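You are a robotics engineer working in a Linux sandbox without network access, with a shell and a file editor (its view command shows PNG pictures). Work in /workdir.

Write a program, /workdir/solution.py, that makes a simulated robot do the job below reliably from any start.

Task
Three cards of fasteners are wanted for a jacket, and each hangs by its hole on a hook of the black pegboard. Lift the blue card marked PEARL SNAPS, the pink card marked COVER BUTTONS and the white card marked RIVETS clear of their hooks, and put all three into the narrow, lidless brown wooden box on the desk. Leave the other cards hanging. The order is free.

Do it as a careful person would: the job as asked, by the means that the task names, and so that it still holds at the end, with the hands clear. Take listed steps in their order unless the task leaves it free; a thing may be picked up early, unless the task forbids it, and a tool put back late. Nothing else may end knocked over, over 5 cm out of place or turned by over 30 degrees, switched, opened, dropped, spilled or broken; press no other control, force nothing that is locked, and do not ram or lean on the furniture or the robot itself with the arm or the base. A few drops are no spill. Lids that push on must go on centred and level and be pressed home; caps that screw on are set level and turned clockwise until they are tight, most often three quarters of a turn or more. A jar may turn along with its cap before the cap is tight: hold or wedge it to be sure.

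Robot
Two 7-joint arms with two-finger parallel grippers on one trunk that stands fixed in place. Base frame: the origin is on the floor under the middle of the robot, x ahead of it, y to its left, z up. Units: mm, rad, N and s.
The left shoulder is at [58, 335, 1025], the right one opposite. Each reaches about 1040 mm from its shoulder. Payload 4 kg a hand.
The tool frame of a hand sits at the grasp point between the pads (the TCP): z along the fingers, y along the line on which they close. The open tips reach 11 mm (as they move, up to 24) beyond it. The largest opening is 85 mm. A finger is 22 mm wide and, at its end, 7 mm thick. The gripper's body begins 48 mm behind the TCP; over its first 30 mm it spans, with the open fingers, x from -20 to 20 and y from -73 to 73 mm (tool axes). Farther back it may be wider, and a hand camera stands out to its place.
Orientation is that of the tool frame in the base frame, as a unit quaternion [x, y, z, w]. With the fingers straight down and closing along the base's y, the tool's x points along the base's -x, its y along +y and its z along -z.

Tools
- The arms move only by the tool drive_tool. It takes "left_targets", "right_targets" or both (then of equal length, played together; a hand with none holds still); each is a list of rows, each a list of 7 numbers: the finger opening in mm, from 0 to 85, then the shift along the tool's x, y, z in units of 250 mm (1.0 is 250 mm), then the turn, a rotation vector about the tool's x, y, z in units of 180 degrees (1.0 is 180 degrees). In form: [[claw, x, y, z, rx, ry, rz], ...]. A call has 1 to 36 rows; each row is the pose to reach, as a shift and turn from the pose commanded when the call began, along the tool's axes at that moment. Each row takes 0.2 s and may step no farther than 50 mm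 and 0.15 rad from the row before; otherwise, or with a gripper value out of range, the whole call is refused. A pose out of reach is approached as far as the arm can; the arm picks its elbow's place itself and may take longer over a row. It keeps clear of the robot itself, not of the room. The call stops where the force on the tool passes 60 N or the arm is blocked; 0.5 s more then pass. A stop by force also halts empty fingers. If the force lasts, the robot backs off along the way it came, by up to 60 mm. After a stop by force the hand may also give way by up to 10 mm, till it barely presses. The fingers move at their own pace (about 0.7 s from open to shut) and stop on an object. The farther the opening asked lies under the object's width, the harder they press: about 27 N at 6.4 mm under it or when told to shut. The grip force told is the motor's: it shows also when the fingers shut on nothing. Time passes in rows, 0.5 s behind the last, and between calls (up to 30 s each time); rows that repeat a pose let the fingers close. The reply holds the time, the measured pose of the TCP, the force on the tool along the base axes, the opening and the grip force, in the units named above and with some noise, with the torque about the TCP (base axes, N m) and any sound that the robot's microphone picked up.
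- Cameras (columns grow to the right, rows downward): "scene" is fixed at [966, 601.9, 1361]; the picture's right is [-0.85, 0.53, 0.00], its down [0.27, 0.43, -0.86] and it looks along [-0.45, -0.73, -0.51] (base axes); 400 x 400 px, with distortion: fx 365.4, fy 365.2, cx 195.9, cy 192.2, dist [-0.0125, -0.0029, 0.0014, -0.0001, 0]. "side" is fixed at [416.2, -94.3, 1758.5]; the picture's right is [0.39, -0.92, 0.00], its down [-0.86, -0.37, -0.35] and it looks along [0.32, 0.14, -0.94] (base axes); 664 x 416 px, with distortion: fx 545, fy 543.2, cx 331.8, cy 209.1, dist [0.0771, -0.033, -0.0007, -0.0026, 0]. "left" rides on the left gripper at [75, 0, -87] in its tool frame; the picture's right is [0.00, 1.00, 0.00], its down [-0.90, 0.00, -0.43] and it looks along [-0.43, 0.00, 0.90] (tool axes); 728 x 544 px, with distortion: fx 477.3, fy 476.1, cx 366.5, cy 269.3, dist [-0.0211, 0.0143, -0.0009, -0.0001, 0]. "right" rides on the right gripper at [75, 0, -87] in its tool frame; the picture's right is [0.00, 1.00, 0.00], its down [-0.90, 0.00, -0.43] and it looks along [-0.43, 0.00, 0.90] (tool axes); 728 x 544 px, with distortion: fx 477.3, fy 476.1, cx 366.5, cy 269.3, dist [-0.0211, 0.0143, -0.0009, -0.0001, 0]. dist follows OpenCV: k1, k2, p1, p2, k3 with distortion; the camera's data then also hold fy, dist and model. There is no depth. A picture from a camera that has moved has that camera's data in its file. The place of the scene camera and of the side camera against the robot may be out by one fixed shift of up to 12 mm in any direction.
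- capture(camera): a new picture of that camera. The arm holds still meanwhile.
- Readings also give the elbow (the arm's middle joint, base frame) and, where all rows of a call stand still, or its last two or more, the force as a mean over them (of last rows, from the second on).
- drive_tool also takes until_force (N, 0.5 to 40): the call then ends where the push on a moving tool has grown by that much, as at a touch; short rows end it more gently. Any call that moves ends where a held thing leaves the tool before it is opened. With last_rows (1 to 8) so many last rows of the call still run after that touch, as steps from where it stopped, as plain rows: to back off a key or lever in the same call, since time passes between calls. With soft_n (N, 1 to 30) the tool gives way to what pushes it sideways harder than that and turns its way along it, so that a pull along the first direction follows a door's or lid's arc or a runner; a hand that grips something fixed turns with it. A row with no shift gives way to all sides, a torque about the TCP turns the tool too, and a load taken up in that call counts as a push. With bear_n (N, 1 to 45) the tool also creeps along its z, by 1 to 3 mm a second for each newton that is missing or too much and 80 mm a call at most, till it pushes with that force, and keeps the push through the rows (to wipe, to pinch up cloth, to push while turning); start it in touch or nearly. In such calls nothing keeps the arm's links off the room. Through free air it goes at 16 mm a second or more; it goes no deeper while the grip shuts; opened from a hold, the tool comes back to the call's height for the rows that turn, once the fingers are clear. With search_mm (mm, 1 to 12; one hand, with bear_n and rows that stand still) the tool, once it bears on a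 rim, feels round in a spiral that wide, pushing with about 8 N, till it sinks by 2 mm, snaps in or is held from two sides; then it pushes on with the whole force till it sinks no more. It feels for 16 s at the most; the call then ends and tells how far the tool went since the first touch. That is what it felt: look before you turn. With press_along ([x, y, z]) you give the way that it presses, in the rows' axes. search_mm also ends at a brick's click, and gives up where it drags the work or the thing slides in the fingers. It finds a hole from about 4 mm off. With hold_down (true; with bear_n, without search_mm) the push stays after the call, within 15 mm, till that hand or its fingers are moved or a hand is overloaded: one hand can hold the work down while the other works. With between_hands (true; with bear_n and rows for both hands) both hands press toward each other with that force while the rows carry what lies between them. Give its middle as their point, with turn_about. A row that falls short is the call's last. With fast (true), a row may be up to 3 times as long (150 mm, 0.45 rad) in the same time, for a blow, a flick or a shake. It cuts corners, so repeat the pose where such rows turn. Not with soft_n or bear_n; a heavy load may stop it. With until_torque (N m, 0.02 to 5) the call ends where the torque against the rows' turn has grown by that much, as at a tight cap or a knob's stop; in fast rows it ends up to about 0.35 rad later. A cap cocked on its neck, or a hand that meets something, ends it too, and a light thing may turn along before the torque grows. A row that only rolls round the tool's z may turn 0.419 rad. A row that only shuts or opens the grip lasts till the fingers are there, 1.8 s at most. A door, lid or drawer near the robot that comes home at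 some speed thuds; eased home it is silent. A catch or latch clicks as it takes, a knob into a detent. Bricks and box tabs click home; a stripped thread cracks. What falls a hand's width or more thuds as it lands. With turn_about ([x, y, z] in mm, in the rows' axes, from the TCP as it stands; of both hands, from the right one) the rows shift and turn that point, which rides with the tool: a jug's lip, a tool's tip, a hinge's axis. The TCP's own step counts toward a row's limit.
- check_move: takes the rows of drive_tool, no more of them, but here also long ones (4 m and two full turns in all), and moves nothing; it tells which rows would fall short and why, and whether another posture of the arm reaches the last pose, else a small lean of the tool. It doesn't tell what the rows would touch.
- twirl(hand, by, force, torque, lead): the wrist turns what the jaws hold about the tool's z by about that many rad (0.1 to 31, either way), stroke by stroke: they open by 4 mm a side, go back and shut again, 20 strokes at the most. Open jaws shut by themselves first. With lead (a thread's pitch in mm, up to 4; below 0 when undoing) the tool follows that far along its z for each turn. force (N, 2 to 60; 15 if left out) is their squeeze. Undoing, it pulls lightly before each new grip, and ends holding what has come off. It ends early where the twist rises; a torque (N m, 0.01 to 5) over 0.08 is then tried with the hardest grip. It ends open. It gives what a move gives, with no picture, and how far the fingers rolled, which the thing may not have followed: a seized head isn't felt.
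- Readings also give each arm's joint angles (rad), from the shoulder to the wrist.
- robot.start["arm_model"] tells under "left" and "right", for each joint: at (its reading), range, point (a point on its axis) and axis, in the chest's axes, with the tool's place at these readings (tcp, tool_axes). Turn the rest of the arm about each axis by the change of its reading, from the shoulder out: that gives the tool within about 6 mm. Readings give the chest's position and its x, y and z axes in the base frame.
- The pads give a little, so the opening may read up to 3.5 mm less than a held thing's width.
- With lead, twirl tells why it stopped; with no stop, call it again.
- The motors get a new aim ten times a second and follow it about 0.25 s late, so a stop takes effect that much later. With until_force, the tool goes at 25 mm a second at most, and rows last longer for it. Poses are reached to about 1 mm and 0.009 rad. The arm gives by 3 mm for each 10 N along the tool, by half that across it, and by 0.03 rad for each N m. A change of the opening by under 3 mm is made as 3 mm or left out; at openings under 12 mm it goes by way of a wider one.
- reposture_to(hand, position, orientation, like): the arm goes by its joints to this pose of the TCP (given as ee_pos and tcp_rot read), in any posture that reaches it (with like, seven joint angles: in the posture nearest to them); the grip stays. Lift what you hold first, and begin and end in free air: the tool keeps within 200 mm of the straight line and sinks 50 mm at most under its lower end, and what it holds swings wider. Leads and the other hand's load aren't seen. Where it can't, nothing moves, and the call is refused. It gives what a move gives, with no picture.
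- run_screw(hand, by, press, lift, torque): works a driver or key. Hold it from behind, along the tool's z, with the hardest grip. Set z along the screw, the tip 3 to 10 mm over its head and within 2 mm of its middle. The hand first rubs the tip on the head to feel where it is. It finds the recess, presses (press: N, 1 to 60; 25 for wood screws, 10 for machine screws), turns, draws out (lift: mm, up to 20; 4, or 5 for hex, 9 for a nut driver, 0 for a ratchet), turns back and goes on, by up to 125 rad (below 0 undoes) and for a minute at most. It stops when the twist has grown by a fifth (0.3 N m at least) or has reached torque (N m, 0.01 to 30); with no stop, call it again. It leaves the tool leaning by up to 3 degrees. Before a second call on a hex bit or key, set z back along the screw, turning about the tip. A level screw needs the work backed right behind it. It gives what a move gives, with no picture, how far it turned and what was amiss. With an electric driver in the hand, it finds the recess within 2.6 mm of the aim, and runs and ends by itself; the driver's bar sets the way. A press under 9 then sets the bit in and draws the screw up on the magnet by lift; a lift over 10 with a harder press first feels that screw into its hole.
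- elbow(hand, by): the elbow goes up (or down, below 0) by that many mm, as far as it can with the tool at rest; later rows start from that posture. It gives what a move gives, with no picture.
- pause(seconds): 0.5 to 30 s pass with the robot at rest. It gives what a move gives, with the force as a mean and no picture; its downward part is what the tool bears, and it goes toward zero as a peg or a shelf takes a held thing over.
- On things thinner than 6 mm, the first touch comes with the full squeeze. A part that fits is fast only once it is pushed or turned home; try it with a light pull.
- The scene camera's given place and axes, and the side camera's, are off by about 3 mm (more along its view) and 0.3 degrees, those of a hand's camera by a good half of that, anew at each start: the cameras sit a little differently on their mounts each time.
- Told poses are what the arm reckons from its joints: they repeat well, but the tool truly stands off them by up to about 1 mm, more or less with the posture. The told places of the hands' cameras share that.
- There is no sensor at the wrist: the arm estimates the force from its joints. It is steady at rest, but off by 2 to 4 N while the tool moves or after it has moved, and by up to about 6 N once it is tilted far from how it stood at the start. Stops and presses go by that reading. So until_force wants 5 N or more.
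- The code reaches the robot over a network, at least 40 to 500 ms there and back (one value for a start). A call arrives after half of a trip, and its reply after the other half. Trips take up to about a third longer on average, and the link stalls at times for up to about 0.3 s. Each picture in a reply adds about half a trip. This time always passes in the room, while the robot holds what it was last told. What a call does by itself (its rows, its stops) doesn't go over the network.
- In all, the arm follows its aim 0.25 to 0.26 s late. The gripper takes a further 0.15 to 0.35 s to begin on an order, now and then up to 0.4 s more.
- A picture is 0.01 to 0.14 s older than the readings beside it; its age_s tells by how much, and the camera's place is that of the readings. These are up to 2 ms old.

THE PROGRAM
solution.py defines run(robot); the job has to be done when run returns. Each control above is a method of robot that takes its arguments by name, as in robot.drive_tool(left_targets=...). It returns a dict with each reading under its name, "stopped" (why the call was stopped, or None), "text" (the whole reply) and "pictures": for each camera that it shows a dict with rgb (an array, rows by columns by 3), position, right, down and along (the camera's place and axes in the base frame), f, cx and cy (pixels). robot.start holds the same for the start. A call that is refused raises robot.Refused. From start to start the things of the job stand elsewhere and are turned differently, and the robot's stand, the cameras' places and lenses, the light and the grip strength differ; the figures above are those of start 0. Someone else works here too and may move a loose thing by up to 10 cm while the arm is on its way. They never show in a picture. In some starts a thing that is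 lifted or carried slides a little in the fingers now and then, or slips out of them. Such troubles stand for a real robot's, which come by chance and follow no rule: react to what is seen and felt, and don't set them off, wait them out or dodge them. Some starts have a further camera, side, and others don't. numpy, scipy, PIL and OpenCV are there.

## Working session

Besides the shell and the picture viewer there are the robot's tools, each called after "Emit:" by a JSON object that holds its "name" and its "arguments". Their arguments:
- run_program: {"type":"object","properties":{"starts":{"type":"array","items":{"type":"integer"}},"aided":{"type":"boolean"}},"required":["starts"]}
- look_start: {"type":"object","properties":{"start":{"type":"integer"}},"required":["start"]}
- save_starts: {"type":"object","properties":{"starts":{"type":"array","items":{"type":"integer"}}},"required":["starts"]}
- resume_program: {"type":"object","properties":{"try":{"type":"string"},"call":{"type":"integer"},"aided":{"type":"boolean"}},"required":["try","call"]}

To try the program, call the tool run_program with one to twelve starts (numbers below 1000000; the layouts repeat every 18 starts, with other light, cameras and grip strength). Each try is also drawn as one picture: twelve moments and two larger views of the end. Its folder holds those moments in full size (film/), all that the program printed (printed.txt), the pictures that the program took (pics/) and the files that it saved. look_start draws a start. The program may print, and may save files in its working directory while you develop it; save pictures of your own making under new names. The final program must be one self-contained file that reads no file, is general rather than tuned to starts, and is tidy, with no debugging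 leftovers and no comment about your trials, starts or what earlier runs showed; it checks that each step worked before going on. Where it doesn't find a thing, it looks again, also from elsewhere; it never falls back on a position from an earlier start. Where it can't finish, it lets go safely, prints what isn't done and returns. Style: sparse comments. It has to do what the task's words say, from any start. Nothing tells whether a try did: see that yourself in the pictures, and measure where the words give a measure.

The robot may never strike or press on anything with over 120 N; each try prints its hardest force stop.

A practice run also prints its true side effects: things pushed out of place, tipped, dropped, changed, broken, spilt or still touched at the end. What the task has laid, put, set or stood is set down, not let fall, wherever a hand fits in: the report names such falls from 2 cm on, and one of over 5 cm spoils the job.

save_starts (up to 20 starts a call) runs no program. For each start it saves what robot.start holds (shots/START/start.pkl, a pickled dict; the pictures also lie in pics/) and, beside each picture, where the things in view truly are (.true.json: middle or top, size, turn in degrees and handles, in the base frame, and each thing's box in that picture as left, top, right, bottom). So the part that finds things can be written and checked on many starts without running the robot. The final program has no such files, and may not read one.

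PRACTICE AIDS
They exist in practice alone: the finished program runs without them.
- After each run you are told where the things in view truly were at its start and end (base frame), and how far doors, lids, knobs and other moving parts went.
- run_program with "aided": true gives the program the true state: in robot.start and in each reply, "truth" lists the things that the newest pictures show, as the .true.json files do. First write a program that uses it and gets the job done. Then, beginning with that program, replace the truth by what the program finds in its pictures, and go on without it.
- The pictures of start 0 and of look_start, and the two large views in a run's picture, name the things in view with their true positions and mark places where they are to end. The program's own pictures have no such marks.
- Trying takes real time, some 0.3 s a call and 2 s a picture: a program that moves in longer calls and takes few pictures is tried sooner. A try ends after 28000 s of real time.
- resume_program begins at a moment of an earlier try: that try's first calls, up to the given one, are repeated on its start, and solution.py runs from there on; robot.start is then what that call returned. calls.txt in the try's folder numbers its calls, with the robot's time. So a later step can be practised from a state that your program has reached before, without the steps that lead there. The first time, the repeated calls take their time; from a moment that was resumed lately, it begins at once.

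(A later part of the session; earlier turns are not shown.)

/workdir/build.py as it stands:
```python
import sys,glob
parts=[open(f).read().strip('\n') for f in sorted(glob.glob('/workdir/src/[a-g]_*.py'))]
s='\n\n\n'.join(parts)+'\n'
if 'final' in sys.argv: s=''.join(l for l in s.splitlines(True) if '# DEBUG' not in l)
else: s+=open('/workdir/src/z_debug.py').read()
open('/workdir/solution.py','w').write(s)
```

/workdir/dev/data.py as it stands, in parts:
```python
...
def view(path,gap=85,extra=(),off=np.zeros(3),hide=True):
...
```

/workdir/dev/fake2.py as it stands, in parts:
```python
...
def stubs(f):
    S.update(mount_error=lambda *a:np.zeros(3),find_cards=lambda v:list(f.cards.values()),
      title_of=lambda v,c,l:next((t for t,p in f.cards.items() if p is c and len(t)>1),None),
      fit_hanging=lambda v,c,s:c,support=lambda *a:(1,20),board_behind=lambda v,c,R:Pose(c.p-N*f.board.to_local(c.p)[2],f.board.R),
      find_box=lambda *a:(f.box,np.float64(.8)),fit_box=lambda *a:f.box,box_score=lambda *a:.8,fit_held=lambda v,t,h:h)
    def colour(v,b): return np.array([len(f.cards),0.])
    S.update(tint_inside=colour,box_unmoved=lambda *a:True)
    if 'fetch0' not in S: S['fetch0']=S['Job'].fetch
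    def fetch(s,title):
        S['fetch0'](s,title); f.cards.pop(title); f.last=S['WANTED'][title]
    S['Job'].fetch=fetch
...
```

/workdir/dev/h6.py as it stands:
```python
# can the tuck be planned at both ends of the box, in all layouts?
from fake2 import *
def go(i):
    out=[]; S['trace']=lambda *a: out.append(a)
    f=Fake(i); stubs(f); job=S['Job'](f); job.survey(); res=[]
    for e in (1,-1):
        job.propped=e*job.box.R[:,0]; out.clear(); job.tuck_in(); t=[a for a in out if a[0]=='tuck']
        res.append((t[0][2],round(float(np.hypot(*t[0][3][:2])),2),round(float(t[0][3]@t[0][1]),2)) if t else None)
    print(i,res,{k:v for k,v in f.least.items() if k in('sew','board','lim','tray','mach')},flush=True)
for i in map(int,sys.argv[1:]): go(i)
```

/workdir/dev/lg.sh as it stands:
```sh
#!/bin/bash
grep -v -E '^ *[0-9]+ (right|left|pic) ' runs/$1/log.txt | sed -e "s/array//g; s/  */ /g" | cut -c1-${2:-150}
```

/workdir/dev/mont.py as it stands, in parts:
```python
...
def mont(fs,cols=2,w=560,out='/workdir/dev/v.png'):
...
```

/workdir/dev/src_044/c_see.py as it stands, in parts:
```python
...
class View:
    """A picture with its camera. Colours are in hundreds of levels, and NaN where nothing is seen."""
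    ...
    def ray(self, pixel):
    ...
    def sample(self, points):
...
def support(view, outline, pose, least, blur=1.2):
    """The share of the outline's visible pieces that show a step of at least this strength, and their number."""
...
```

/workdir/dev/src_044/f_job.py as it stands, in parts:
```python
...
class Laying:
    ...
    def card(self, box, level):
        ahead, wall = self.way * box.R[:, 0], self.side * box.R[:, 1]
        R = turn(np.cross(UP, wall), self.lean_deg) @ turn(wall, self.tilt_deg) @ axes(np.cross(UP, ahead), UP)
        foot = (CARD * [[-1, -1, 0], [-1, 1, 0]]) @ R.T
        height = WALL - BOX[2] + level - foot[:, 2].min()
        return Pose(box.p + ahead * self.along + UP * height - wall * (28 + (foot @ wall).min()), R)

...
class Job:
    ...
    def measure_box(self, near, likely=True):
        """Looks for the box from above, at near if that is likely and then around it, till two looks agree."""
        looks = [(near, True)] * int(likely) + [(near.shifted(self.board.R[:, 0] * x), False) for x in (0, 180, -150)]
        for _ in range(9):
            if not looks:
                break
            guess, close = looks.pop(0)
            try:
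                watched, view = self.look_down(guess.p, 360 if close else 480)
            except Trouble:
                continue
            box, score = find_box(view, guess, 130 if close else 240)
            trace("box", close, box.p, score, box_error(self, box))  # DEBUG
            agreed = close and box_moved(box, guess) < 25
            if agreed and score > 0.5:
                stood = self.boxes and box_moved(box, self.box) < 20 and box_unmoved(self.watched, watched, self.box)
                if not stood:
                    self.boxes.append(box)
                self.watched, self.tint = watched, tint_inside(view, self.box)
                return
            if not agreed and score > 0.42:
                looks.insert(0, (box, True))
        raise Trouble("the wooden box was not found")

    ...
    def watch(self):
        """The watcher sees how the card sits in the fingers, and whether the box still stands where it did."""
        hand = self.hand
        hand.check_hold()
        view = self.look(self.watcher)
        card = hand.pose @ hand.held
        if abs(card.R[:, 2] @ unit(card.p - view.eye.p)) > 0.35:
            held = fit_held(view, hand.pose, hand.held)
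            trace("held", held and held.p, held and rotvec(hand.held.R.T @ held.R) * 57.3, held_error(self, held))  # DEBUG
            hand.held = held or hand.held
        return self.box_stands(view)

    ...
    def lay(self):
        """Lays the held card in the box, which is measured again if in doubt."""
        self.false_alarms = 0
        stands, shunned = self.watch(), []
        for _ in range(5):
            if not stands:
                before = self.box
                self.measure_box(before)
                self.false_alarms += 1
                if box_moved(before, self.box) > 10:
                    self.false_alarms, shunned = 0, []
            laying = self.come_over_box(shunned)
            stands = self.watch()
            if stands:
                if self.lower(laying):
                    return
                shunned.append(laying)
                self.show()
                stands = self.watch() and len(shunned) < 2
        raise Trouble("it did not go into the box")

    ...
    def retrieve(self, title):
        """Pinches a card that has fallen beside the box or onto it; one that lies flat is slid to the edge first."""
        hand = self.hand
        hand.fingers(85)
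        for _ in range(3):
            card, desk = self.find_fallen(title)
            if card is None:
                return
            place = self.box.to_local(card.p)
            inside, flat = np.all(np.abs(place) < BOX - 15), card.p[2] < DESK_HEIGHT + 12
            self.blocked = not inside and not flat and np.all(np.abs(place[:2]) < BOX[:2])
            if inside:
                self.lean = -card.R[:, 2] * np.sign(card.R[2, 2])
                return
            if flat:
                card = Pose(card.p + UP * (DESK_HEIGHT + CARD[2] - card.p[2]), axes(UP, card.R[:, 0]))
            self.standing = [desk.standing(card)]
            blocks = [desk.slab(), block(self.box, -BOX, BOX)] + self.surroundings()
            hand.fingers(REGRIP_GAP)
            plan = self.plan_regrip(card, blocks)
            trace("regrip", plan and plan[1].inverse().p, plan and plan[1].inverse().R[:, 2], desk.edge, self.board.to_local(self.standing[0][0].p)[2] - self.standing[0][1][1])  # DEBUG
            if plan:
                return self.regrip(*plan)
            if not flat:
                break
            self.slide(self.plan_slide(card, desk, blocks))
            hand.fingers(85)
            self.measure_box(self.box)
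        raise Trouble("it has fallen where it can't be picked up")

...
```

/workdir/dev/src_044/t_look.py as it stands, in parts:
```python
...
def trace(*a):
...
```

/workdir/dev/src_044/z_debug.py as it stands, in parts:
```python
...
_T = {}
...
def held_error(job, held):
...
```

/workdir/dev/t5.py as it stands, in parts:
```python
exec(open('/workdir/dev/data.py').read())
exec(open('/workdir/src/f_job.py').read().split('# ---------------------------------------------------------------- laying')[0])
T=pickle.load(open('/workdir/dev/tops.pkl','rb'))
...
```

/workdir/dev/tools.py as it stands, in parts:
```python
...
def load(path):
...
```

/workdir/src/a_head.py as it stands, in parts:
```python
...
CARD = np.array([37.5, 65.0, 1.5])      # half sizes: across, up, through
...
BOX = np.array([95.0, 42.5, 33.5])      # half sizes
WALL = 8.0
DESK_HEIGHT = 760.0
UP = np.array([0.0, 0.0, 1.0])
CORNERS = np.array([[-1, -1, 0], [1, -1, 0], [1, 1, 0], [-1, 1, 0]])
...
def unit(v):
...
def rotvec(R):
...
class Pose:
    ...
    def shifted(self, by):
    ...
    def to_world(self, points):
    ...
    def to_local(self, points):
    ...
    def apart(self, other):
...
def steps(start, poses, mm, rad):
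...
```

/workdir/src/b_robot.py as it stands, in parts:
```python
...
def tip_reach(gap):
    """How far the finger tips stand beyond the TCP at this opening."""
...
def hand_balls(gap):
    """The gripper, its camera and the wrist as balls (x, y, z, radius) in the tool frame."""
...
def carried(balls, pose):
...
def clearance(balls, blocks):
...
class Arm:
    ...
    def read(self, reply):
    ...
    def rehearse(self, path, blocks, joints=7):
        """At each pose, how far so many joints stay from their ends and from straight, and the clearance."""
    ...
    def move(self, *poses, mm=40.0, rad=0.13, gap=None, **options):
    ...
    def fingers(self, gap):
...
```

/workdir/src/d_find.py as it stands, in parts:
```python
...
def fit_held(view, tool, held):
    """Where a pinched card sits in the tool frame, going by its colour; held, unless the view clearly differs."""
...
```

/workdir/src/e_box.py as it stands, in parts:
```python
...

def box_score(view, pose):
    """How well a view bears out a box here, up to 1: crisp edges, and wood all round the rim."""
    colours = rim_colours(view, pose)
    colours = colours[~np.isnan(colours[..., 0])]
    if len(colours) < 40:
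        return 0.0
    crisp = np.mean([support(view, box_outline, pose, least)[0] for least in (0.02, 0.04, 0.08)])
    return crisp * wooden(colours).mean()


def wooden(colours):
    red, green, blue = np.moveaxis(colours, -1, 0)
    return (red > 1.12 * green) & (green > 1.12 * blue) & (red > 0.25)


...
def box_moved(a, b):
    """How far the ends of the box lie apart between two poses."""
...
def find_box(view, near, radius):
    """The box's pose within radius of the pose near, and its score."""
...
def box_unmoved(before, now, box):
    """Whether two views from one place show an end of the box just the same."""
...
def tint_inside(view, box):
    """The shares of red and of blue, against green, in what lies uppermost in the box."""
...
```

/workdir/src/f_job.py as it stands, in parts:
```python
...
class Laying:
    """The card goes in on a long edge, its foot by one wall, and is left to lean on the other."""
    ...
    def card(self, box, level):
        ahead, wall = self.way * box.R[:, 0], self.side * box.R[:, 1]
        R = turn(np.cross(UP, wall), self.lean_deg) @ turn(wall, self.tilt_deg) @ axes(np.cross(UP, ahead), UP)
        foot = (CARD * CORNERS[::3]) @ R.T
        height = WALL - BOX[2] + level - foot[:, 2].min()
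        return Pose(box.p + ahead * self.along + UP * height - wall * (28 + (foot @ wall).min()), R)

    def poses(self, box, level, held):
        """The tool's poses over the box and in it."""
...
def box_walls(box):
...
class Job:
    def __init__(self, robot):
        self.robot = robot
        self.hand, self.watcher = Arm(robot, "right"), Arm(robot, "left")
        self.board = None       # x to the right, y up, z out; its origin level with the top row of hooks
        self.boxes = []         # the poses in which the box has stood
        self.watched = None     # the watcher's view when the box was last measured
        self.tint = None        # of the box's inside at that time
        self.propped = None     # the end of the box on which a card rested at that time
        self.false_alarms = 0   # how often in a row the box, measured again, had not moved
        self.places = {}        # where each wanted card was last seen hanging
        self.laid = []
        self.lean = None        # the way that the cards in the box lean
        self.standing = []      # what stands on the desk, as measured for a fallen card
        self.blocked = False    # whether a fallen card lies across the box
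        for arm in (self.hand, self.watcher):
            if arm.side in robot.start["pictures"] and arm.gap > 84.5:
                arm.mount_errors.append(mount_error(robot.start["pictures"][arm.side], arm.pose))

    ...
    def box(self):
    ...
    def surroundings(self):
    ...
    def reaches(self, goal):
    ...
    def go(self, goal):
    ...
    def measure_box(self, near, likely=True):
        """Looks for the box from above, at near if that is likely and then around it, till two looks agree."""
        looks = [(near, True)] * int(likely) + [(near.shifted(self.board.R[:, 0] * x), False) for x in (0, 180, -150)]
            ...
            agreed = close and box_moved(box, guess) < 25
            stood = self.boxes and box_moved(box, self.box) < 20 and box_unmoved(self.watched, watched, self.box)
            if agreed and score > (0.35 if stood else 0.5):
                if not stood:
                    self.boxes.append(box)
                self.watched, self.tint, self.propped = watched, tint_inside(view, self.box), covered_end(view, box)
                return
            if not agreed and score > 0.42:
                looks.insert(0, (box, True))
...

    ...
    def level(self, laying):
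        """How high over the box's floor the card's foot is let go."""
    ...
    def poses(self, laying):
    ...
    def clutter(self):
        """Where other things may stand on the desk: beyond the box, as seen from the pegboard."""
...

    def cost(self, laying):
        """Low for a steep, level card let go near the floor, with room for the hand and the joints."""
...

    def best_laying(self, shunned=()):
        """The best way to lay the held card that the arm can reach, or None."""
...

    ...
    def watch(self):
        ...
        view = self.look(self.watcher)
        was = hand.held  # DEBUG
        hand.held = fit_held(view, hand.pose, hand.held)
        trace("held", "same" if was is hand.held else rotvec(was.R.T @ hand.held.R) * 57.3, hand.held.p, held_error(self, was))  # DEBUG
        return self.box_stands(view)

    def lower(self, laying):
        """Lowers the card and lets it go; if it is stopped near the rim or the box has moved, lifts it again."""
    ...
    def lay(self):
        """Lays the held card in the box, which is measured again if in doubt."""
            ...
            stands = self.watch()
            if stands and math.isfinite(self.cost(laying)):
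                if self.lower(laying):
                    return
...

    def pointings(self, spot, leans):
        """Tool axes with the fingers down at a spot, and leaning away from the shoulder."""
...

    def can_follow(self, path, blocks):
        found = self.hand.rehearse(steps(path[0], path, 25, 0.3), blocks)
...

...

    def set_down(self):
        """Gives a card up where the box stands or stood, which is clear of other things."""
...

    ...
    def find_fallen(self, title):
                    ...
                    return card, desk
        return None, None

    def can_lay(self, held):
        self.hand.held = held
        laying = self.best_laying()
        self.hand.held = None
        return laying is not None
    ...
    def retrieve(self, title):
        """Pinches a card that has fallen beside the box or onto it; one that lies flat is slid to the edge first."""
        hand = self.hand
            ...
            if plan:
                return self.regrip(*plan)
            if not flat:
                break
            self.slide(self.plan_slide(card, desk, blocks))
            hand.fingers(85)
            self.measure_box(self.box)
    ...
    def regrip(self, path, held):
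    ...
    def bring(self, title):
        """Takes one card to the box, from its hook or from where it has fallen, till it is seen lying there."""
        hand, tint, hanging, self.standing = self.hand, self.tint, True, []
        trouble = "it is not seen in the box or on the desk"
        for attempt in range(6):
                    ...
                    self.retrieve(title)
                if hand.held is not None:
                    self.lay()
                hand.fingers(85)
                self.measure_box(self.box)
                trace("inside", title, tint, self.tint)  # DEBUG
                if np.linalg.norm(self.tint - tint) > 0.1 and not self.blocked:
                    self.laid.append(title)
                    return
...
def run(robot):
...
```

```bash
cd /workdir; python3 - <<'E'
def sub(f,a,b):
    s=open(f).read(); assert s.count(a)==1,(f,a,s.count(a)); open(f,'w').write(s.replace(a,b))
f='src/f_job.py'; s=open(f).read()
i=s.index('    def cost(self, laying)'); j=s.index('    def best_laying')
s=s[:i]+'''    def tightness(self, path):
        """Grows as a path by the box leaves less room for the joints, the arm and the hand."""
        slack, room = np.min(list(self.hand.rehearse(path, self.surroundings())), axis=0)
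        if slack < 0.05 or room < 5:
            return math.inf
        outer = clearance(np.vstack([carried(hand_balls(12), pose) for pose in path]), self.clutter())
        return 60 * max(0, 0.4 - slack) + max(0, 25 - room) + 0.5 * max(0, 10 - outer)

    def cost(self, laying):
        """Low for a steep, level card let go near the floor, with room for the hand and the joints."""
        above, down = self.poses(laying)
        inner = clearance(carried(hand_balls(12), down), box_walls(self.box))
        if inner < 3:
            return math.inf
        awkward = laying.lean_deg + 0.22 * laying.tilt_deg ** 2 + 0.4 * abs(laying.along) + 2 * self.level(laying)
        return awkward + 2 * max(0, 7 - inner) + self.tightness([above, down]) + 3 * self.hand.aim.apart(above)[1]

'''+s[j:]
i=s.index('    def can_follow'); j=s.index('    def set_down')
s=s[:i]+'''    def sweep(self, R, start):
        """Down to the rim's height, this far beyond the end on which a card rests, and in over that end."""
        balls = carried(hand_balls(0), Pose(np.zeros(3), R))
        tip = [*R[:2, 2] * tip_reach(0), (balls[:, 2] - balls[:, 3]).min()]
        return [Pose(self.box.p + self.propped * (BOX[0] + out) + UP * (BOX[2] + up) - tip, R)
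                for out, up in ((start, 80), (start, 3.5), (-18, 3.5))]

    def tuck_in(self):
        """Pushes a card that rests on an end of the box inward with the shut fingers, so that it drops."""
        hand = self.hand
        hand.fingers(0)
        options = itertools.product(self.pointings(self.box.p, (0.15, 0.3, 0.45, 0.6, 0.8)), (35, 22))
        sweeps = [self.sweep(R, start) for R, start in options]
        costs = [self.tightness(path) + 30 * path[0].R[2, 2] for path in sweeps]
        path = next((sweeps[i] for i in np.argsort(costs) if costs[i] < 40 and self.reaches(sweeps[i][0])), None)
        if path:
            trace("tuck", self.propped, round((path[0].p - path[2].p) @ self.propped - 18), path[0].R[:, 2], path[0].R[:, 0], min(costs))  # DEBUG
            self.go(path[0])
            hand.move(*path[1:], mm=5, until_force=8)
            hand.move(hand.aim.shifted(80 * UP), mm=20)
        hand.fingers(85)
        self.measure_box(self.box)

'''+s[j:]
open(f,'w').write(s)
sub(f,'''        return None, None
''','''        return None, None

    def can_follow(self, path, blocks):
        found = self.hand.rehearse(steps(path[0], path, 25, 0.3), blocks)
        return all(slack > 0.08 and room > 3 for slack, room in found) and self.reaches(path[0])
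''')
E
python3 build.py; cd dev; sed -i 's/,2)) if t else None)/,2),round(t[0][5])) if t else None)/' h6.py; python3 h6.py 0 1 2 3 4 5 6 7 8 > /tmp/a.txt & cd /workdir/dev; python3 h6.py 9 10 11 12 13 14 15 16 17 >/tmp/b.txt; wait; cat /tmp/a.txt /tmp/b.txt
```

```text
0 [(22, 0.51, 0.16, -26), (22, 0.41, -0.13, -6)] {'sew': -14, 'mach': 71, 'board': 113, 'tray': 57, 'lim': (0.59, 7)}
1 [(22, 0.51, 0.17, -10), (22, 0.29, 0.03, -16)] {'sew': 42, 'mach': 90, 'board': 55, 'tray': 26, 'lim': (0.48, 6)}
2 [(22, 0.62, 0.54, -1), (35, 0.29, -0.25, -29)] {'sew': 120, 'mach': 104, 'board': 99, 'tray': 46, 'lim': (0.4, 4)}
3 [(35, 0.41, 0.31, -27), (22, 0.15, -0.06, -9)] {'sew': 13, 'mach': 100, 'board': 92, 'tray': 51, 'lim': (0.61, 6)}
4 [(22, 0.41, 0.03, -12), (22, 0.51, 0.19, -22)] {'sew': 17, 'mach': 91, 'board': 69, 'tray': 37, 'lim': (0.49, 6)}
5 [(22, 0.15, -0.09, -16), (22, 0.41, 0.37, -27)] {'sew': 44, 'mach': 60, 'board': 42, 'tray': 42, 'lim': (0.44, 6)}
6 [(22, 0.29, -0.09, -8), (22, 0.51, 0.35, -17)] {'sew': 46, 'mach': 91, 'board': 64, 'tray': 27, 'lim': (0.55, 6)}
7 [(22, 0.41, 0.21, -21), (22, 0.51, -0.05, -14)] {'sew': 79, 'mach': 88, 'board': 42, 'tray': 29, 'lim': (0.33, 6)}
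8 [(22, 0.15, -0.0, -14), (35, 0.15, 0.0, -30)] {'sew': -12, 'mach': 73, 'board': 99, 'tray': 26, 'lim': (0.42, 6)}
9 [(22, 0.15, -0.11, -17), (35, 0.41, 0.3, -27)] {'sew': 8, 'mach': 98, 'board': 87, 'tray': 27, 'lim': (0.5, 6)}
10 [(22, 0.62, 0.54, -9), (35, 0.41, -0.24, -20)] {'sew': 178, 'mach': 87, 'board': 69, 'tray': 32, 'lim': (0.41, 4)}
11 [(22, 0.51, 0.4, -26), (22, 0.15, -0.07, -10)] {'sew': 44, 'mach': 91, 'board': 76, 'tray': 31, 'lim': (0.5, 4)}
12 [(22, 0.15, -0.15, -30), (22, 0.62, 0.58, -23)] {'sew': 114, 'mach': 91, 'board': 87, 'tray': 61, 'lim': (0.42, 6)}
13 [(22, 0.51, 0.14, -13), (35, 0.41, -0.11, -27)] {'sew': -10, 'mach': 31, 'board': 129, 'tray': 66, 'lim': (0.49, 6)}
14 [(22, 0.29, -0.02, -29), (22, 0.29, 0.02, -16)] {'sew': 24, 'mach': 80, 'board': 88, 'tray': 31, 'lim': (0.56, 4)}
15 [(22, 0.15, -0.14, -24), (22, 0.62, 0.62, -23)] {'sew': 95, 'mach': 91, 'board': 71, 'tray': 26, 'lim': (0.44, 4)}
16 [(22, 0.62, 0.59, -23), (22, 0.15, -0.11, -16)] {'sew': 67, 'mach': 91, 'board': 75, 'tray': 28, 'lim': (0.54, 6)}
17 [(22, 0.29, 0.01, -14), None] {'sew': 52, 'mach': 88, 'board': 41, 'tray': 58, 'lim': (0.34, 6)}
```

```bash
cd /workdir; python3 - <<'E'
def sub(f,a,b):
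    s=open(f).read(); assert s.count(a)==1,(f,a,s.count(a)); open(f,'w').write(s.replace(a,b))
f='src/f_job.py'
sub(f,'''        sweeps = [self.sweep(R, start) for R, start in options]
        costs = [self.tightness(path) + 30 * path[0].R[2, 2] for path in sweeps]
        path = next((sweeps[i] for i in np.argsort(costs) if costs[i] < 40 and self.reaches(sweeps[i][0])), None)
''','''        sweeps = [self.sweep(R, start) for R, start in options]
        sweeps.sort(key=lambda path: self.tightness(path) + 30 * path[0].R[2, 2])
        path = next((path for path in sweeps if math.isfinite(self.tightness(path)) and self.reaches(path[0])), None)
''')
sub(f,', path[0].R[:, 0], min(costs))',', path[0].R[:, 0], self.tightness(path))')
E
python3 build.py; cat dev/hack5.py >> solution.py; cd dev; python3 - <<'E'
import subprocess
print(subprocess.run("sed '/# dev only/,$d' ../solution.py > /tmp/s.py; SOL=/tmp/s.py python3 fake2.py q 2 5",shell=True,capture_output=True,text=True).stdout)
E
```

```text
2  300 s 36 155 cpu 7 elb=146 sew=96 mach=101 board=8 tray=9 nb=7 j6=0.04 sw=[-0.32, 0.39] lim=(0.33, 4) j1=1.06 elbows=19 [(-1, 1, 20, 0, 0, 51)] ['d on the rim of the box.']
5  308 s 36 156 cpu 8 elb=99 sew=101 mach=60 board=8 tray=9 nb=7 j6=0.21 sw=[-0.28, 0.48] lim=(0.09, 4) j1=1.26 elbows=17 [(1, 1, 20, 0, 0, 36)] ['d on the rim of the box.']
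```

Emit:
{"name": "run_program", "arguments": {"starts": [5006,5010,5003], "aided": true}}

```text
start 5006: the program ran to its end; ended at 277 s after 156 calls; force stops 0; side effects: none; picture: runs/045_start5006/film.png
truly, at the start (base frame, mm): notions card middle [713.0, -360.0, 1011.0], turned -135.0 degrees; carved oak box middle [826.0, -74.0, 793.0], turned 49.0 degrees; notions card middle [806.0, -255.0, 1011.0], turned -135.0 degrees; notions card middle [900.0, -150.0, 1012.0], turned -135.0 degrees; notions card middle [416.0, -657.0, 1011.0], turned -135.0 degrees; notions card middle [510.0, -552.0, 1011.0], turned -135.0 degrees; sewing box lid middle [552.0, 255.0, 872.0], turned to -0.0 degrees (shut 0.0, open 100.0); sewing machine handwheel middle [664.0, 282.0, 950.0], turned to 0.0 degrees (shut 0.0, open 360.0); notions card middle [411.0, -651.0, 851.0], turned -135.0 degrees; paint bottle middle [588.0, -467.0, 1189.0], turned -124.0 degrees; sunflower sewing box middle [552.0, 255.0, 810.0], turned 135.0 degrees; notions card middle [504.0, -546.0, 852.0], turned -135.0 degrees; notions card middle [603.0, -447.0, 1012.0], turned -135.0 degrees; paint bottle middle [619.0, -436.0, 1195.0], turned -131.0 degrees; sewing machine stitch dial middle [656.0, 398.0, 860.0], turned to 0.0 degrees (shut 0.0, open 120.0); paint bottle middle [651.0, -404.0, 1187.0], turned -125.0 degrees
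truly, at the end (base frame, mm): notions card middle [829.0, -70.0, 785.0], turned 139.0 degrees; carved oak box middle [826.0, -73.0, 793.0], turned 49.0 degrees; notions card middle [823.0, -47.0, 819.0], turned -174.0 degrees; notions card middle [828.0, -41.0, 823.0], turned -174.0 degrees; paint bottle middle [807.0, -248.0, 1183.0], turned -139.0 degrees; paint bottle middle [839.0, -216.0, 1183.0], turned -122.0 degrees; paint bottle middle [870.0, -185.0, 1183.0], turned -154.0 degrees; paint bottle middle [775.0, -280.0, 1186.0], turned -143.0 degrees; paint bottle middle [743.0, -312.0, 1186.0], turned -131.0 degrees; sewing machine handwheel middle [664.0, 282.0, 950.0], turned to 0.0 degrees (shut 0.0, open 360.0); paint bottle middle [711.0, -344.0, 1179.0], turned -118.0 degrees; notions card middle [1010.0, -63.0, 1011.0], turned -135.0 degrees; sewing box lid middle [552.0, 255.0, 872.0], turned to -0.0 degrees (shut 0.0, open 100.0); paint bottle middle [651.0, -404.0, 1187.0], turned -125.0 degrees; notions card middle [603.0, -447.0, 1012.0], turned -135.0 degrees; sewing machine stitch dial middle [656.0, 398.0, 860.0], turned to 0.0 degrees (shut 0.0, open 120.0)
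truly, parts that move: sewing box lid turns from 0 (shut) to 100 (open) degrees: -0 at the start, -0 to -0 on the way, -0 at the end; sewing machine handwheel turns from 0 (shut) to 360 (open) degrees: 0 at the start, 0 to 0 on the way, 0 at the end; sewing machine stitch dial turns from 0 (shut) to 120 (open) degrees: 0 at the start, 0 to 0 on the way, 0 at the end; open carton back flap turns from 90 (shut) to -40 (open) degrees: -0 at the start, -0 to -0 on the way, -0 at the end
All three cards are in the box.

start 5010: the program ran to its end; ended at 218 s after 112 calls; force stops 0; side effects: none; picture: runs/045_start5010/film.png
truly, at the start (base frame, mm): notions card middle [678.0, -324.0, 1011.0], turned -135.0 degrees; carved oak box middle [739.0, -32.0, 793.0], turned 131.0 degrees; notions card middle [771.0, -220.0, 1011.0], turned -135.0 degrees; notions card middle [864.0, -115.0, 1012.0], turned -135.0 degrees; notions card middle [381.0, -621.0, 1011.0], turned -135.0 degrees; notions card middle [474.0, -517.0, 1011.0], turned -135.0 degrees; sewing box lid middle [516.0, 290.0, 872.0], turned to -0.0 degrees (shut 0.0, open 100.0); sewing machine handwheel middle [629.0, 318.0, 950.0], turned to 0.0 degrees (shut 0.0, open 360.0); notions card middle [375.0, -616.0, 851.0], turned -135.0 degrees; paint bottle middle [552.0, -432.0, 1189.0], turned -124.0 degrees; sunflower sewing box middle [516.0, 290.0, 810.0], turned 135.0 degrees; notions card middle [468.0, -511.0, 852.0], turned -135.0 degrees; notions card middle [567.0, -412.0, 1012.0], turned -135.0 degrees; paint bottle middle [584.0, -400.0, 1195.0], turned -131.0 degrees; paint bottle middle [616.0, -368.0, 1187.0], turned -125.0 degrees; sewing machine stitch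 dial middle [621.0, 433.0, 860.0], turned to 0.0 degrees (shut 0.0, open 120.0)
truly, at the end (base frame, mm): notions card middle [715.0, -35.0, 816.0], turned -91.0 degrees; carved oak box middle [739.0, -32.0, 793.0], turned 131.0 degrees; notions card middle [733.0, -55.0, 819.0], turned 171.0 degrees; notions card middle [705.0, -24.0, 825.0], turned -84.0 degrees; paint bottle middle [771.0, -213.0, 1183.0], turned -139.0 degrees; paint bottle middle [740.0, -245.0, 1186.0], turned -143.0 degrees; paint bottle middle [803.0, -181.0, 1183.0], turned -122.0 degrees; sewing machine handwheel middle [629.0, 318.0, 950.0], turned to 0.0 degrees (shut 0.0, open 360.0); paint bottle middle [708.0, -276.0, 1186.0], turned -131.0 degrees; paint bottle middle [835.0, -149.0, 1183.0], turned -154.0 degrees; paint bottle middle [676.0, -308.0, 1179.0], turned -118.0 degrees; paint bottle middle [616.0, -368.0, 1187.0], turned -125.0 degrees; sewing box lid middle [516.0, 290.0, 872.0], turned to -0.0 degrees (shut 0.0, open 100.0); notions card middle [567.0, -412.0, 1012.0], turned -135.0 degrees; paint bottle middle [584.0, -400.0, 1195.0], turned -131.0 degrees; notions card middle [975.0, -27.0, 1011.0], turned -135.0 degrees
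truly, parts that move: sewing box lid turns from 0 (shut) to 100 (open) degrees: -0 at the start, -0 to -0 on the way, -0 at the end; sewing machine handwheel turns from 0 (shut) to 360 (open) degrees: 0 at the start, 0 to 0 on the way, 0 at the end; sewing machine stitch dial turns from 0 (shut) to 120 (open) degrees: 0 at the start, 0 to 0 on the way, 0 at the end
All three cards are in the box.

start 5003: the program ran to its end; ended at 195 s after 109 calls; force stops 0; side effects: none; picture: runs/045_start5003/film.png
truly, at the start (base frame, mm): notions card middle [607.0, -324.0, 1011.0], turned -135.0 degrees; carved oak box middle [723.0, -35.0, 793.0], turned 112.0 degrees; notions card middle [700.0, -220.0, 1011.0], turned -135.0 degrees; notions card middle [794.0, -115.0, 1012.0], turned -135.0 degrees; sewing machine handwheel middle [558.0, 318.0, 950.0], turned to 0.0 degrees (shut 0.0, open 360.0); sewing box lid middle [445.0, 290.0, 872.0], turned to -0.0 degrees (shut 0.0, open 100.0); notions card middle [310.0, -621.0, 1011.0], turned -135.0 degrees; paint bottle middle [482.0, -432.0, 1189.0], turned -124.0 degrees; notions card middle [403.0, -517.0, 1011.0], turned -135.0 degrees; sunflower sewing box middle [445.0, 290.0, 810.0], turned 135.0 degrees; sewing machine stitch dial middle [550.0, 433.0, 860.0], turned to 0.0 degrees (shut 0.0, open 120.0); paint bottle middle [513.0, -400.0, 1195.0], turned -131.0 degrees; sewing machine power switch middle [535.0, 433.0, 790.0], slid to 0.0 (shut 0.0, open 20.0); paint bottle middle [545.0, -368.0, 1187.0], turned -125.0 degrees; notions card middle [497.0, -412.0, 1012.0], turned -135.0 degrees; sewing machine middle [704.0, 463.0, 898.0], turned -135.0 degrees
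truly, at the end (base frame, mm): notions card middle [699.0, -30.0, 817.0], turned -109.0 degrees; carved oak box middle [723.0, -35.0, 793.0], turned 112.0 degrees; notions card middle [713.0, -62.0, 820.0], turned 148.0 degrees; notions card middle [695.0, -18.0, 824.0], turned -104.0 degrees; paint bottle middle [701.0, -213.0, 1183.0], turned -139.0 degrees; paint bottle middle [733.0, -181.0, 1183.0], turned -122.0 degrees; paint bottle middle [764.0, -149.0, 1183.0], turned -154.0 degrees; paint bottle middle [669.0, -245.0, 1186.0], turned -143.0 degrees; paint bottle middle [637.0, -276.0, 1186.0], turned -131.0 degrees; sewing machine handwheel middle [558.0, 318.0, 950.0], turned to 0.0 degrees (shut 0.0, open 360.0); paint bottle middle [605.0, -308.0, 1179.0], turned -118.0 degrees; notions card middle [904.0, -27.0, 1011.0], turned -135.0 degrees; paint bottle middle [545.0, -368.0, 1187.0], turned -125.0 degrees; sewing box lid middle [445.0, 290.0, 872.0], turned to -0.0 degrees (shut 0.0, open 100.0); notions card middle [497.0, -412.0, 1012.0], turned -135.0 degrees; notions card middle [898.0, -22.0, 851.0], turned -135.0 degrees
truly, parts that move: sewing machine handwheel turns from 0 (shut) to 360 (open) degrees: 0 at the start, 0 to 0 on the way, 0 at the end; sewing box lid turns from 0 (shut) to 100 (open) degrees: -0 at the start, -0 to -0 on the way, -0 at the end; sewing machine stitch dial turns from 0 (shut) to 120 (open) degrees: 0 at the start, 0 to 0 on the way, 0 at the end; sewing machine power switch slides from 0 (shut) to 20 (open) mm: 0 at the start, 0 to 0 on the way, 0 at the end
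All three cards are in the box.
```

```bash
cd /workdir; for r in 5006 5010 5003; do dev/lg.sh 045_start$r 240 | grep -E "propped|tuck|laying|stopped"; echo; done; python3 - <<'E'
import cv2,sys,glob
sys.path.insert(0,'dev')
from mont import mont
import re
fs=[]
for r in (5006,5010,5003):
    d=f'runs/045_start{r}/'; R=sorted(glob.glob(d+'pics/*_right.png'))[1:]; n=0; sel=[]
    for l in open(d+'log.txt'):
        if " pic ['right']" in l: n+=1
        if ' propped ' in l: sel.append(R[n-1])
    fs+=sel[1:]
ims=[]
for f in fs:
    c=cv2.imread(f)[0:400,100:630].copy(); cv2.putText(c,f[14:18]+' '+f[24:27],(3,20),0,.8,(0,255,0),2); ims.append(c)
mont(ims,4,420)
E
```

```text
 5 propped None []
 10 laying Laying(way=-1, side=1, lean_deg=32, tilt_deg=-33, along=np.float64(-20.062449270483924)) 318.69
 11 propped None [([829.0, -70.0, 785.0], [768.0, 803.0])]
 13 laying Laying(way=-1, side=1, lean_deg=26, tilt_deg=-33, along=np.float64(-28.06244927048391)) 336.65
 15 propped None [([829.0, -70.0, 785.0], [768.0, 803.0]), ([825.0, -47.0, 820.0], [772.0, 868.0])]
 18 laying Laying(way=-1, side=1, lean_deg=32, tilt_deg=-33, along=np.float64(-34.062449270483924)) 344.45
 19 propped [0.66 0.75 0. ] [([829.0, -70.0, 785.0], [768.0, 803.0]), ([823.0, -47.0, 819.0], [772.0, 867.0]), ([828.0, -41.0, 824.0], [776.0, 871.0])]
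 19 tuck [0.66 0.75 0. ] 22 [ 0.59 0.2 -0.78] [-0.32 0.95 0. ] 22.26
 21 propped None [([829.0, -70.0, 785.0], [768.0, 803.0]), ([823.0, -47.0, 819.0], [772.0, 867.0]), ([828.0, -41.0, 823.0], [776.0, 871.0])]

 7 propped None []
 12 laying Laying(way=1, side=1, lean_deg=26, tilt_deg=-33, along=np.float64(20.06244927048394)) 294.64
 13 stopped in row 3 (right hand): the arm was blocked; the commanded pose is now the measured one
 14 propped None [([716.0, -31.0, 817.0], [768.0, 867.0])]
 16 laying Laying(way=-1, side=1, lean_deg=26, tilt_deg=33, along=np.float64(28.06244927048391)) 295.25
 18 propped None [([715.0, -35.0, 816.0], [768.0, 864.0]), ([733.0, -55.0, 820.0], [771.0, 868.0])]
 20 laying Laying(way=1, side=1, lean_deg=26, tilt_deg=-33, along=np.float64(34.06244927048394)) 307.77
 22 propped None [([715.0, -35.0, 816.0], [768.0, 865.0]), ([733.0, -55.0, 819.0], [771.0, 868.0]), ([705.0, -24.0, 825.0], [775.0, 875.0])]

 8 propped None []
 13 laying Laying(way=1, side=1, lean_deg=32, tilt_deg=-33, along=np.float64(20.06244927048391)) 309.92
 14 propped None [([700.0, -30.0, 816.0], [768.0, 865.0])]
 16 laying Laying(way=-1, side=1, lean_deg=32, tilt_deg=33, along=np.float64(28.062449270483953)) 323.62
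 17 propped None [([699.0, -30.0, 816.0], [768.0, 865.0]), ([712.0, -61.0, 820.0], [771.0, 870.0])]
 20 laying Laying(way=1, side=1, lean_deg=26, tilt_deg=-33, along=np.float64(34.06244927048391)) 318.48
 21 propped None [([699.0, -30.0, 817.0], [768.0, 866.0]), ([713.0, -62.0, 820.0], [769.0, 870.0]), ([695.0, -18.0, 824.0], [774.0, 874.0])]
```

View /workdir/dev/v.png

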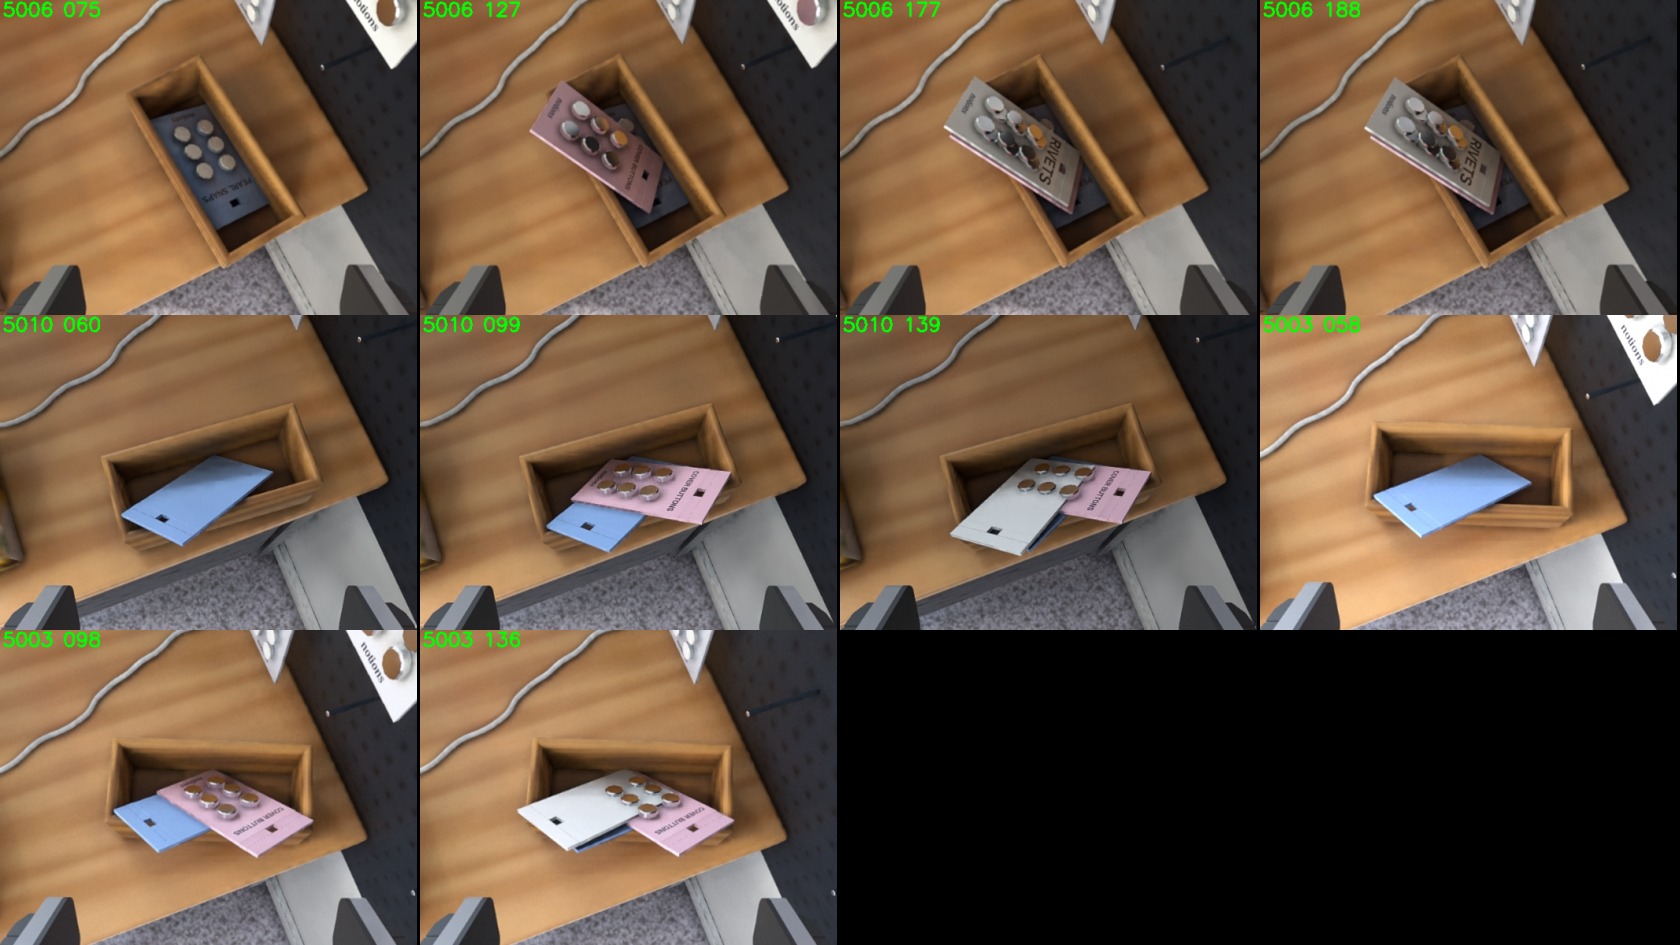

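```bash
cd /workdir; cp src/d_find.py src/a_head.py src/b_robot.py /tmp/; cp dev/src_044/f_job.py dev/src_044/e_box.py src/; python3 - <<'E'
def sub(f,a,b):
    s=open(f).read(); assert s.count(a)==1,(f,a,s.count(a)); open(f,'w').write(s.replace(a,b))
f='src/e_box.py'; s=open(f).read()
i=s.index('def box_score'); j=s.index('def wooden')
s=s[:i]+'''def bare_rim(view, pose):
    """The share of the box's rim that shows wood; 0 if most of it is hidden."""
    corners = (BOX - WALL / 2) * CORNERS + UP * BOX[2]
    colours = view.sample(pose.to_world([np.linspace(corners[i - 1], corners[i], 20) for i in range(4)]))
    colours = colours[~np.isnan(colours[..., 0])]
    return wooden(colours).mean() if len(colours) >= 40 else 0.0


def box_score(view, pose):
    """How well a view bears out a box here, up to 1: crisp edges, and wood all round the rim."""
    crisp = np.mean([support(view, box_outline, pose, least)[0] for least in (0.02, 0.04, 0.08)])
    return crisp * bare_rim(view, pose)


'''+s[j:]
open(f,'w').write(s)
f='src/f_job.py'
sub(f,'''        self.tint = None        # of the box's inside at that time
''','''        self.tint = None        # of the box's inside at that time
        self.rim = None         # how much of its rim lay bare
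''')
sub(f,'''            if agreed and score > 0.5:
                stood = self.boxes and box_moved(box, self.box) < 20 and box_unmoved(self.watched, watched, self.box)
                if not stood:
                    self.boxes.append(box)
                self.watched, self.tint = watched, tint_inside(view, self.box)
                return
''','''            stood = self.boxes and box_moved(box, self.box) < 20 and box_unmoved(self.watched, watched, self.box)
            if agreed and score > (0.35 if stood else 0.5):
                if not stood:
                    self.boxes.append(box)
                self.watched, self.tint, self.rim = watched, tint_inside(view, self.box), bare_rim(view, box)
                return
''')
sub(f,'''        card = hand.pose @ hand.held
        if abs(card.R[:, 2] @ unit(card.p - view.eye.p)) > 0.35:
            held = fit_held(view, hand.pose, hand.held)
            trace("held", held and held.p, held and rotvec(hand.held.R.T @ held.R) * 57.3, held_error(self, held))  # DEBUG
            hand.held = held or hand.held
''','''        was = hand.held  # DEBUG
        hand.held = fit_held(view, hand.pose, hand.held)
        trace("held", "same" if was is hand.held else rotvec(was.R.T @ hand.held.R) * 57.3, hand.held.p, held_error(self, was))  # DEBUG
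''')
sub(f,'''            if stands:
                if self.lower(laying):''','''            if stands and math.isfinite(self.cost(laying)):
                if self.lower(laying):''')
sub(f,'foot = (CARD * [[-1, -1, 0], [-1, 1, 0]]) @ R.T','foot = (CARD * CORNERS[::3]) @ R.T')
sub(f,'''            inside, flat = np.all(np.abs(place) < BOX - 15), card.p[2] < DESK_HEIGHT + 12
            self.blocked = not inside and not flat and np.all(np.abs(place[:2]) < BOX[:2])
            if inside:
                self.lean = -card.R[:, 2] * np.sign(card.R[2, 2])
                return
''','''            inside, flat = np.all(np.abs(place) < BOX - 3), card.p[2] < DESK_HEIGHT + 12
            self.blocked = not inside and not flat and np.all(np.abs(place[:2]) < BOX[:2])
            if inside:
                self.lean = -card.R[:, 2] * np.sign(card.R[2, 2])
''')
sub(f,'''                return self.regrip(*plan)
            if not flat:
''','''                return self.regrip(*plan)
            if inside:
                return
            if not flat:
''')
sub(f,'"""Pinches a card that has fallen beside the box or onto it; one that lies flat is slid to the edge first."""',
 '"""Pinches a card that lies beside the box or sticks out of it; a flat one is slid to the desk\'s edge first."""')
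sub(f,'''        hand, tint, hanging, self.standing = self.hand, self.tint, True, []
''','''        hand, tint, rim, hanging, self.standing = self.hand, self.tint, self.rim, True, []
''')
sub(f,'''                if hand.held is not None:
                    self.lay()
                hand.fingers(85)
                self.measure_box(self.box)
                trace("inside", title, tint, self.tint)  # DEBUG
                if np.linalg.norm(self.tint - tint) > 0.1 and not self.blocked:
''','''                in_hand = hand.held is not None
                if in_hand:
                    self.lay()
                hand.fingers(85)
                self.measure_box(self.box)
                trace("inside", title, tint, self.tint, rim, self.rim)  # DEBUG
                sticks_out = in_hand and attempt < 3 and self.rim < rim - 0.04
                if np.linalg.norm(self.tint - tint) > 0.1 and not self.blocked and not sticks_out:
''')
E
cat > dev/hack5.py <<'E'


# dev only: each card is first let go steeply tilted
_best0, _fetch0, _let0, _K = Job.best_laying, Job.fetch, Job.let_go, {}
def _fetch(self, title):
    _fetch0(self, title); _K['tilt'] = True
def _let(self):
    _let0(self); _K['tilt'] = False
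Job.fetch, Job.let_go = _fetch, _let
def _best(self, shunned=()):
    if not _K['tilt']: return _best0(self, shunned)
    over, want = (8, 16, 22)[len(self.laid) % 3], (1, -1, 1)[len(self.laid) % 3]
    options = []
    for way, side, lean, tilt in itertools.product((1, -1), (1, -1), (26, 32), (-33, 33)):
        l = Laying(way, side, lean, tilt, 0)
        c = self.box.to_local(l.card(self.box, 4).to_world(CARD * CORNERS[::3]))
        x = c[np.argmax(c[:, 2]), 0]
        l.along = way * (np.sign(x) * (87 + over) - x)
        options.append((self.cost(l) + 60 * (np.sign(x) != want), l))
    options = sorted((o for o in options if math.isfinite(o[0])), key=lambda o: o[0])
    return next((l for _, l in options if self.reaches(self.poses(l)[0])), None) or _best0(self, shunned)
Job.best_laying = _best
_measure0 = Job.measure_box
def _measure(self, *a, **k):
    _measure0(self, *a, **k)
    trace('propped', self.rim, [(t['centre'], t['foot_top_z']) for t in _T['all'] if t['name'] == 'notions card' and t['centre'][2] < 850 and np.linalg.norm(t['centre'] - self.box.p) < 100])
Job.measure_box = _measure
E
sed -i 's/box_unmoved=lambda \*a:True)/box_unmoved=lambda *a:True,bare_rim=lambda *a:1.)/' dev/fake2.py
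python3 build.py; sed -n '/def retrieve/,/def regrip/p' src/f_job.py; cat > dev/h7.py <<'E'
from h2 import *
import glob
for f in ['5006/pics/075','5006/pics/127','5010/pics/060','5003/pics/058']:
    v=View(load('/workdir/runs/045_start'+f+'_right.png')); ray=v.eye.R[:,2]; near=Pose(v.eye.p+ray*(793.5-v.eye.p[2])/ray[2],np.eye(3))
    b,s=find_box(v,near,130); print(f,s,bare_rim(v,b))
E
cd dev; python3 h7.py; python3 fake2.py q 2 5
```

```text
    def retrieve(self, title):
        """Pinches a card that lies beside the box or sticks out of it; a flat one is slid to the desk's edge first."""
        hand = self.hand
        hand.fingers(85)
        for _ in range(3):
            card, desk = self.find_fallen(title)
            if card is None:
                return
            place = self.box.to_local(card.p)
            inside, flat = np.all(np.abs(place) < BOX - 3), card.p[2] < DESK_HEIGHT + 12
            self.blocked = not inside and not flat and np.all(np.abs(place[:2]) < BOX[:2])
            if inside:
                self.lean = -card.R[:, 2] * np.sign(card.R[2, 2])
            if flat:
                card = Pose(card.p + UP * (DESK_HEIGHT + CARD[2] - card.p[2]), axes(UP, card.R[:, 0]))
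            self.standing = [desk.standing(card)]
            blocks = [desk.slab(), block(self.box, -BOX, BOX)] + self.surroundings()
            hand.fingers(REGRIP_GAP)
            plan = self.plan_regrip(card, blocks)
            trace("regrip", plan and plan[1].inverse().p, plan and plan[1].inverse().R[:, 2], desk.edge, self.board.to_local(self.standing[0][0].p)[2] - self.standing[0][1][1])  # DEBUG
            if plan:
                return self.regrip(*plan)
            if inside:
                return
            if not flat:
                break
            self.slide(self.plan_slide(card, desk, blocks))
            hand.fingers(85)
            self.measure_box(self.box)
        raise Trouble("it has fallen where it can't be picked up")

    def regrip(self, path, held):
5006/pics/075 0.764367816091954 1.0
5006/pics/127 0.5959770114942529 0.85
5010/pics/060 0.6393817204301074 0.8875
5003/pics/058 0.5786290322580645 0.875
2  151 s 24 80 cpu 3 elb=159 sew=95 mach=101 board=8 tray=9 nb=7 j6=0.11 sw=[-0.06, 0.37] lim=(0.33, 4) j1=0.9 elbows=4 [(-1, 1, 20, 0, 0, 51)] ['ee cards are in the box.']
5  167 s 24 86 cpu 4 elb=129 sew=101 mach=60 board=8 tray=9 nb=7 j6=0.29 sw=[-0.16, 0.36] lim=(0.09, 4) j1=0.86 elbows=8 [(1, 1, 20, 0, 0, 36)] ['ee cards are in the box.']
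```

```bash
cd /workdir; python3 build.py; cat dev/hack5.py >> solution.py
```

```text
(no output)
```

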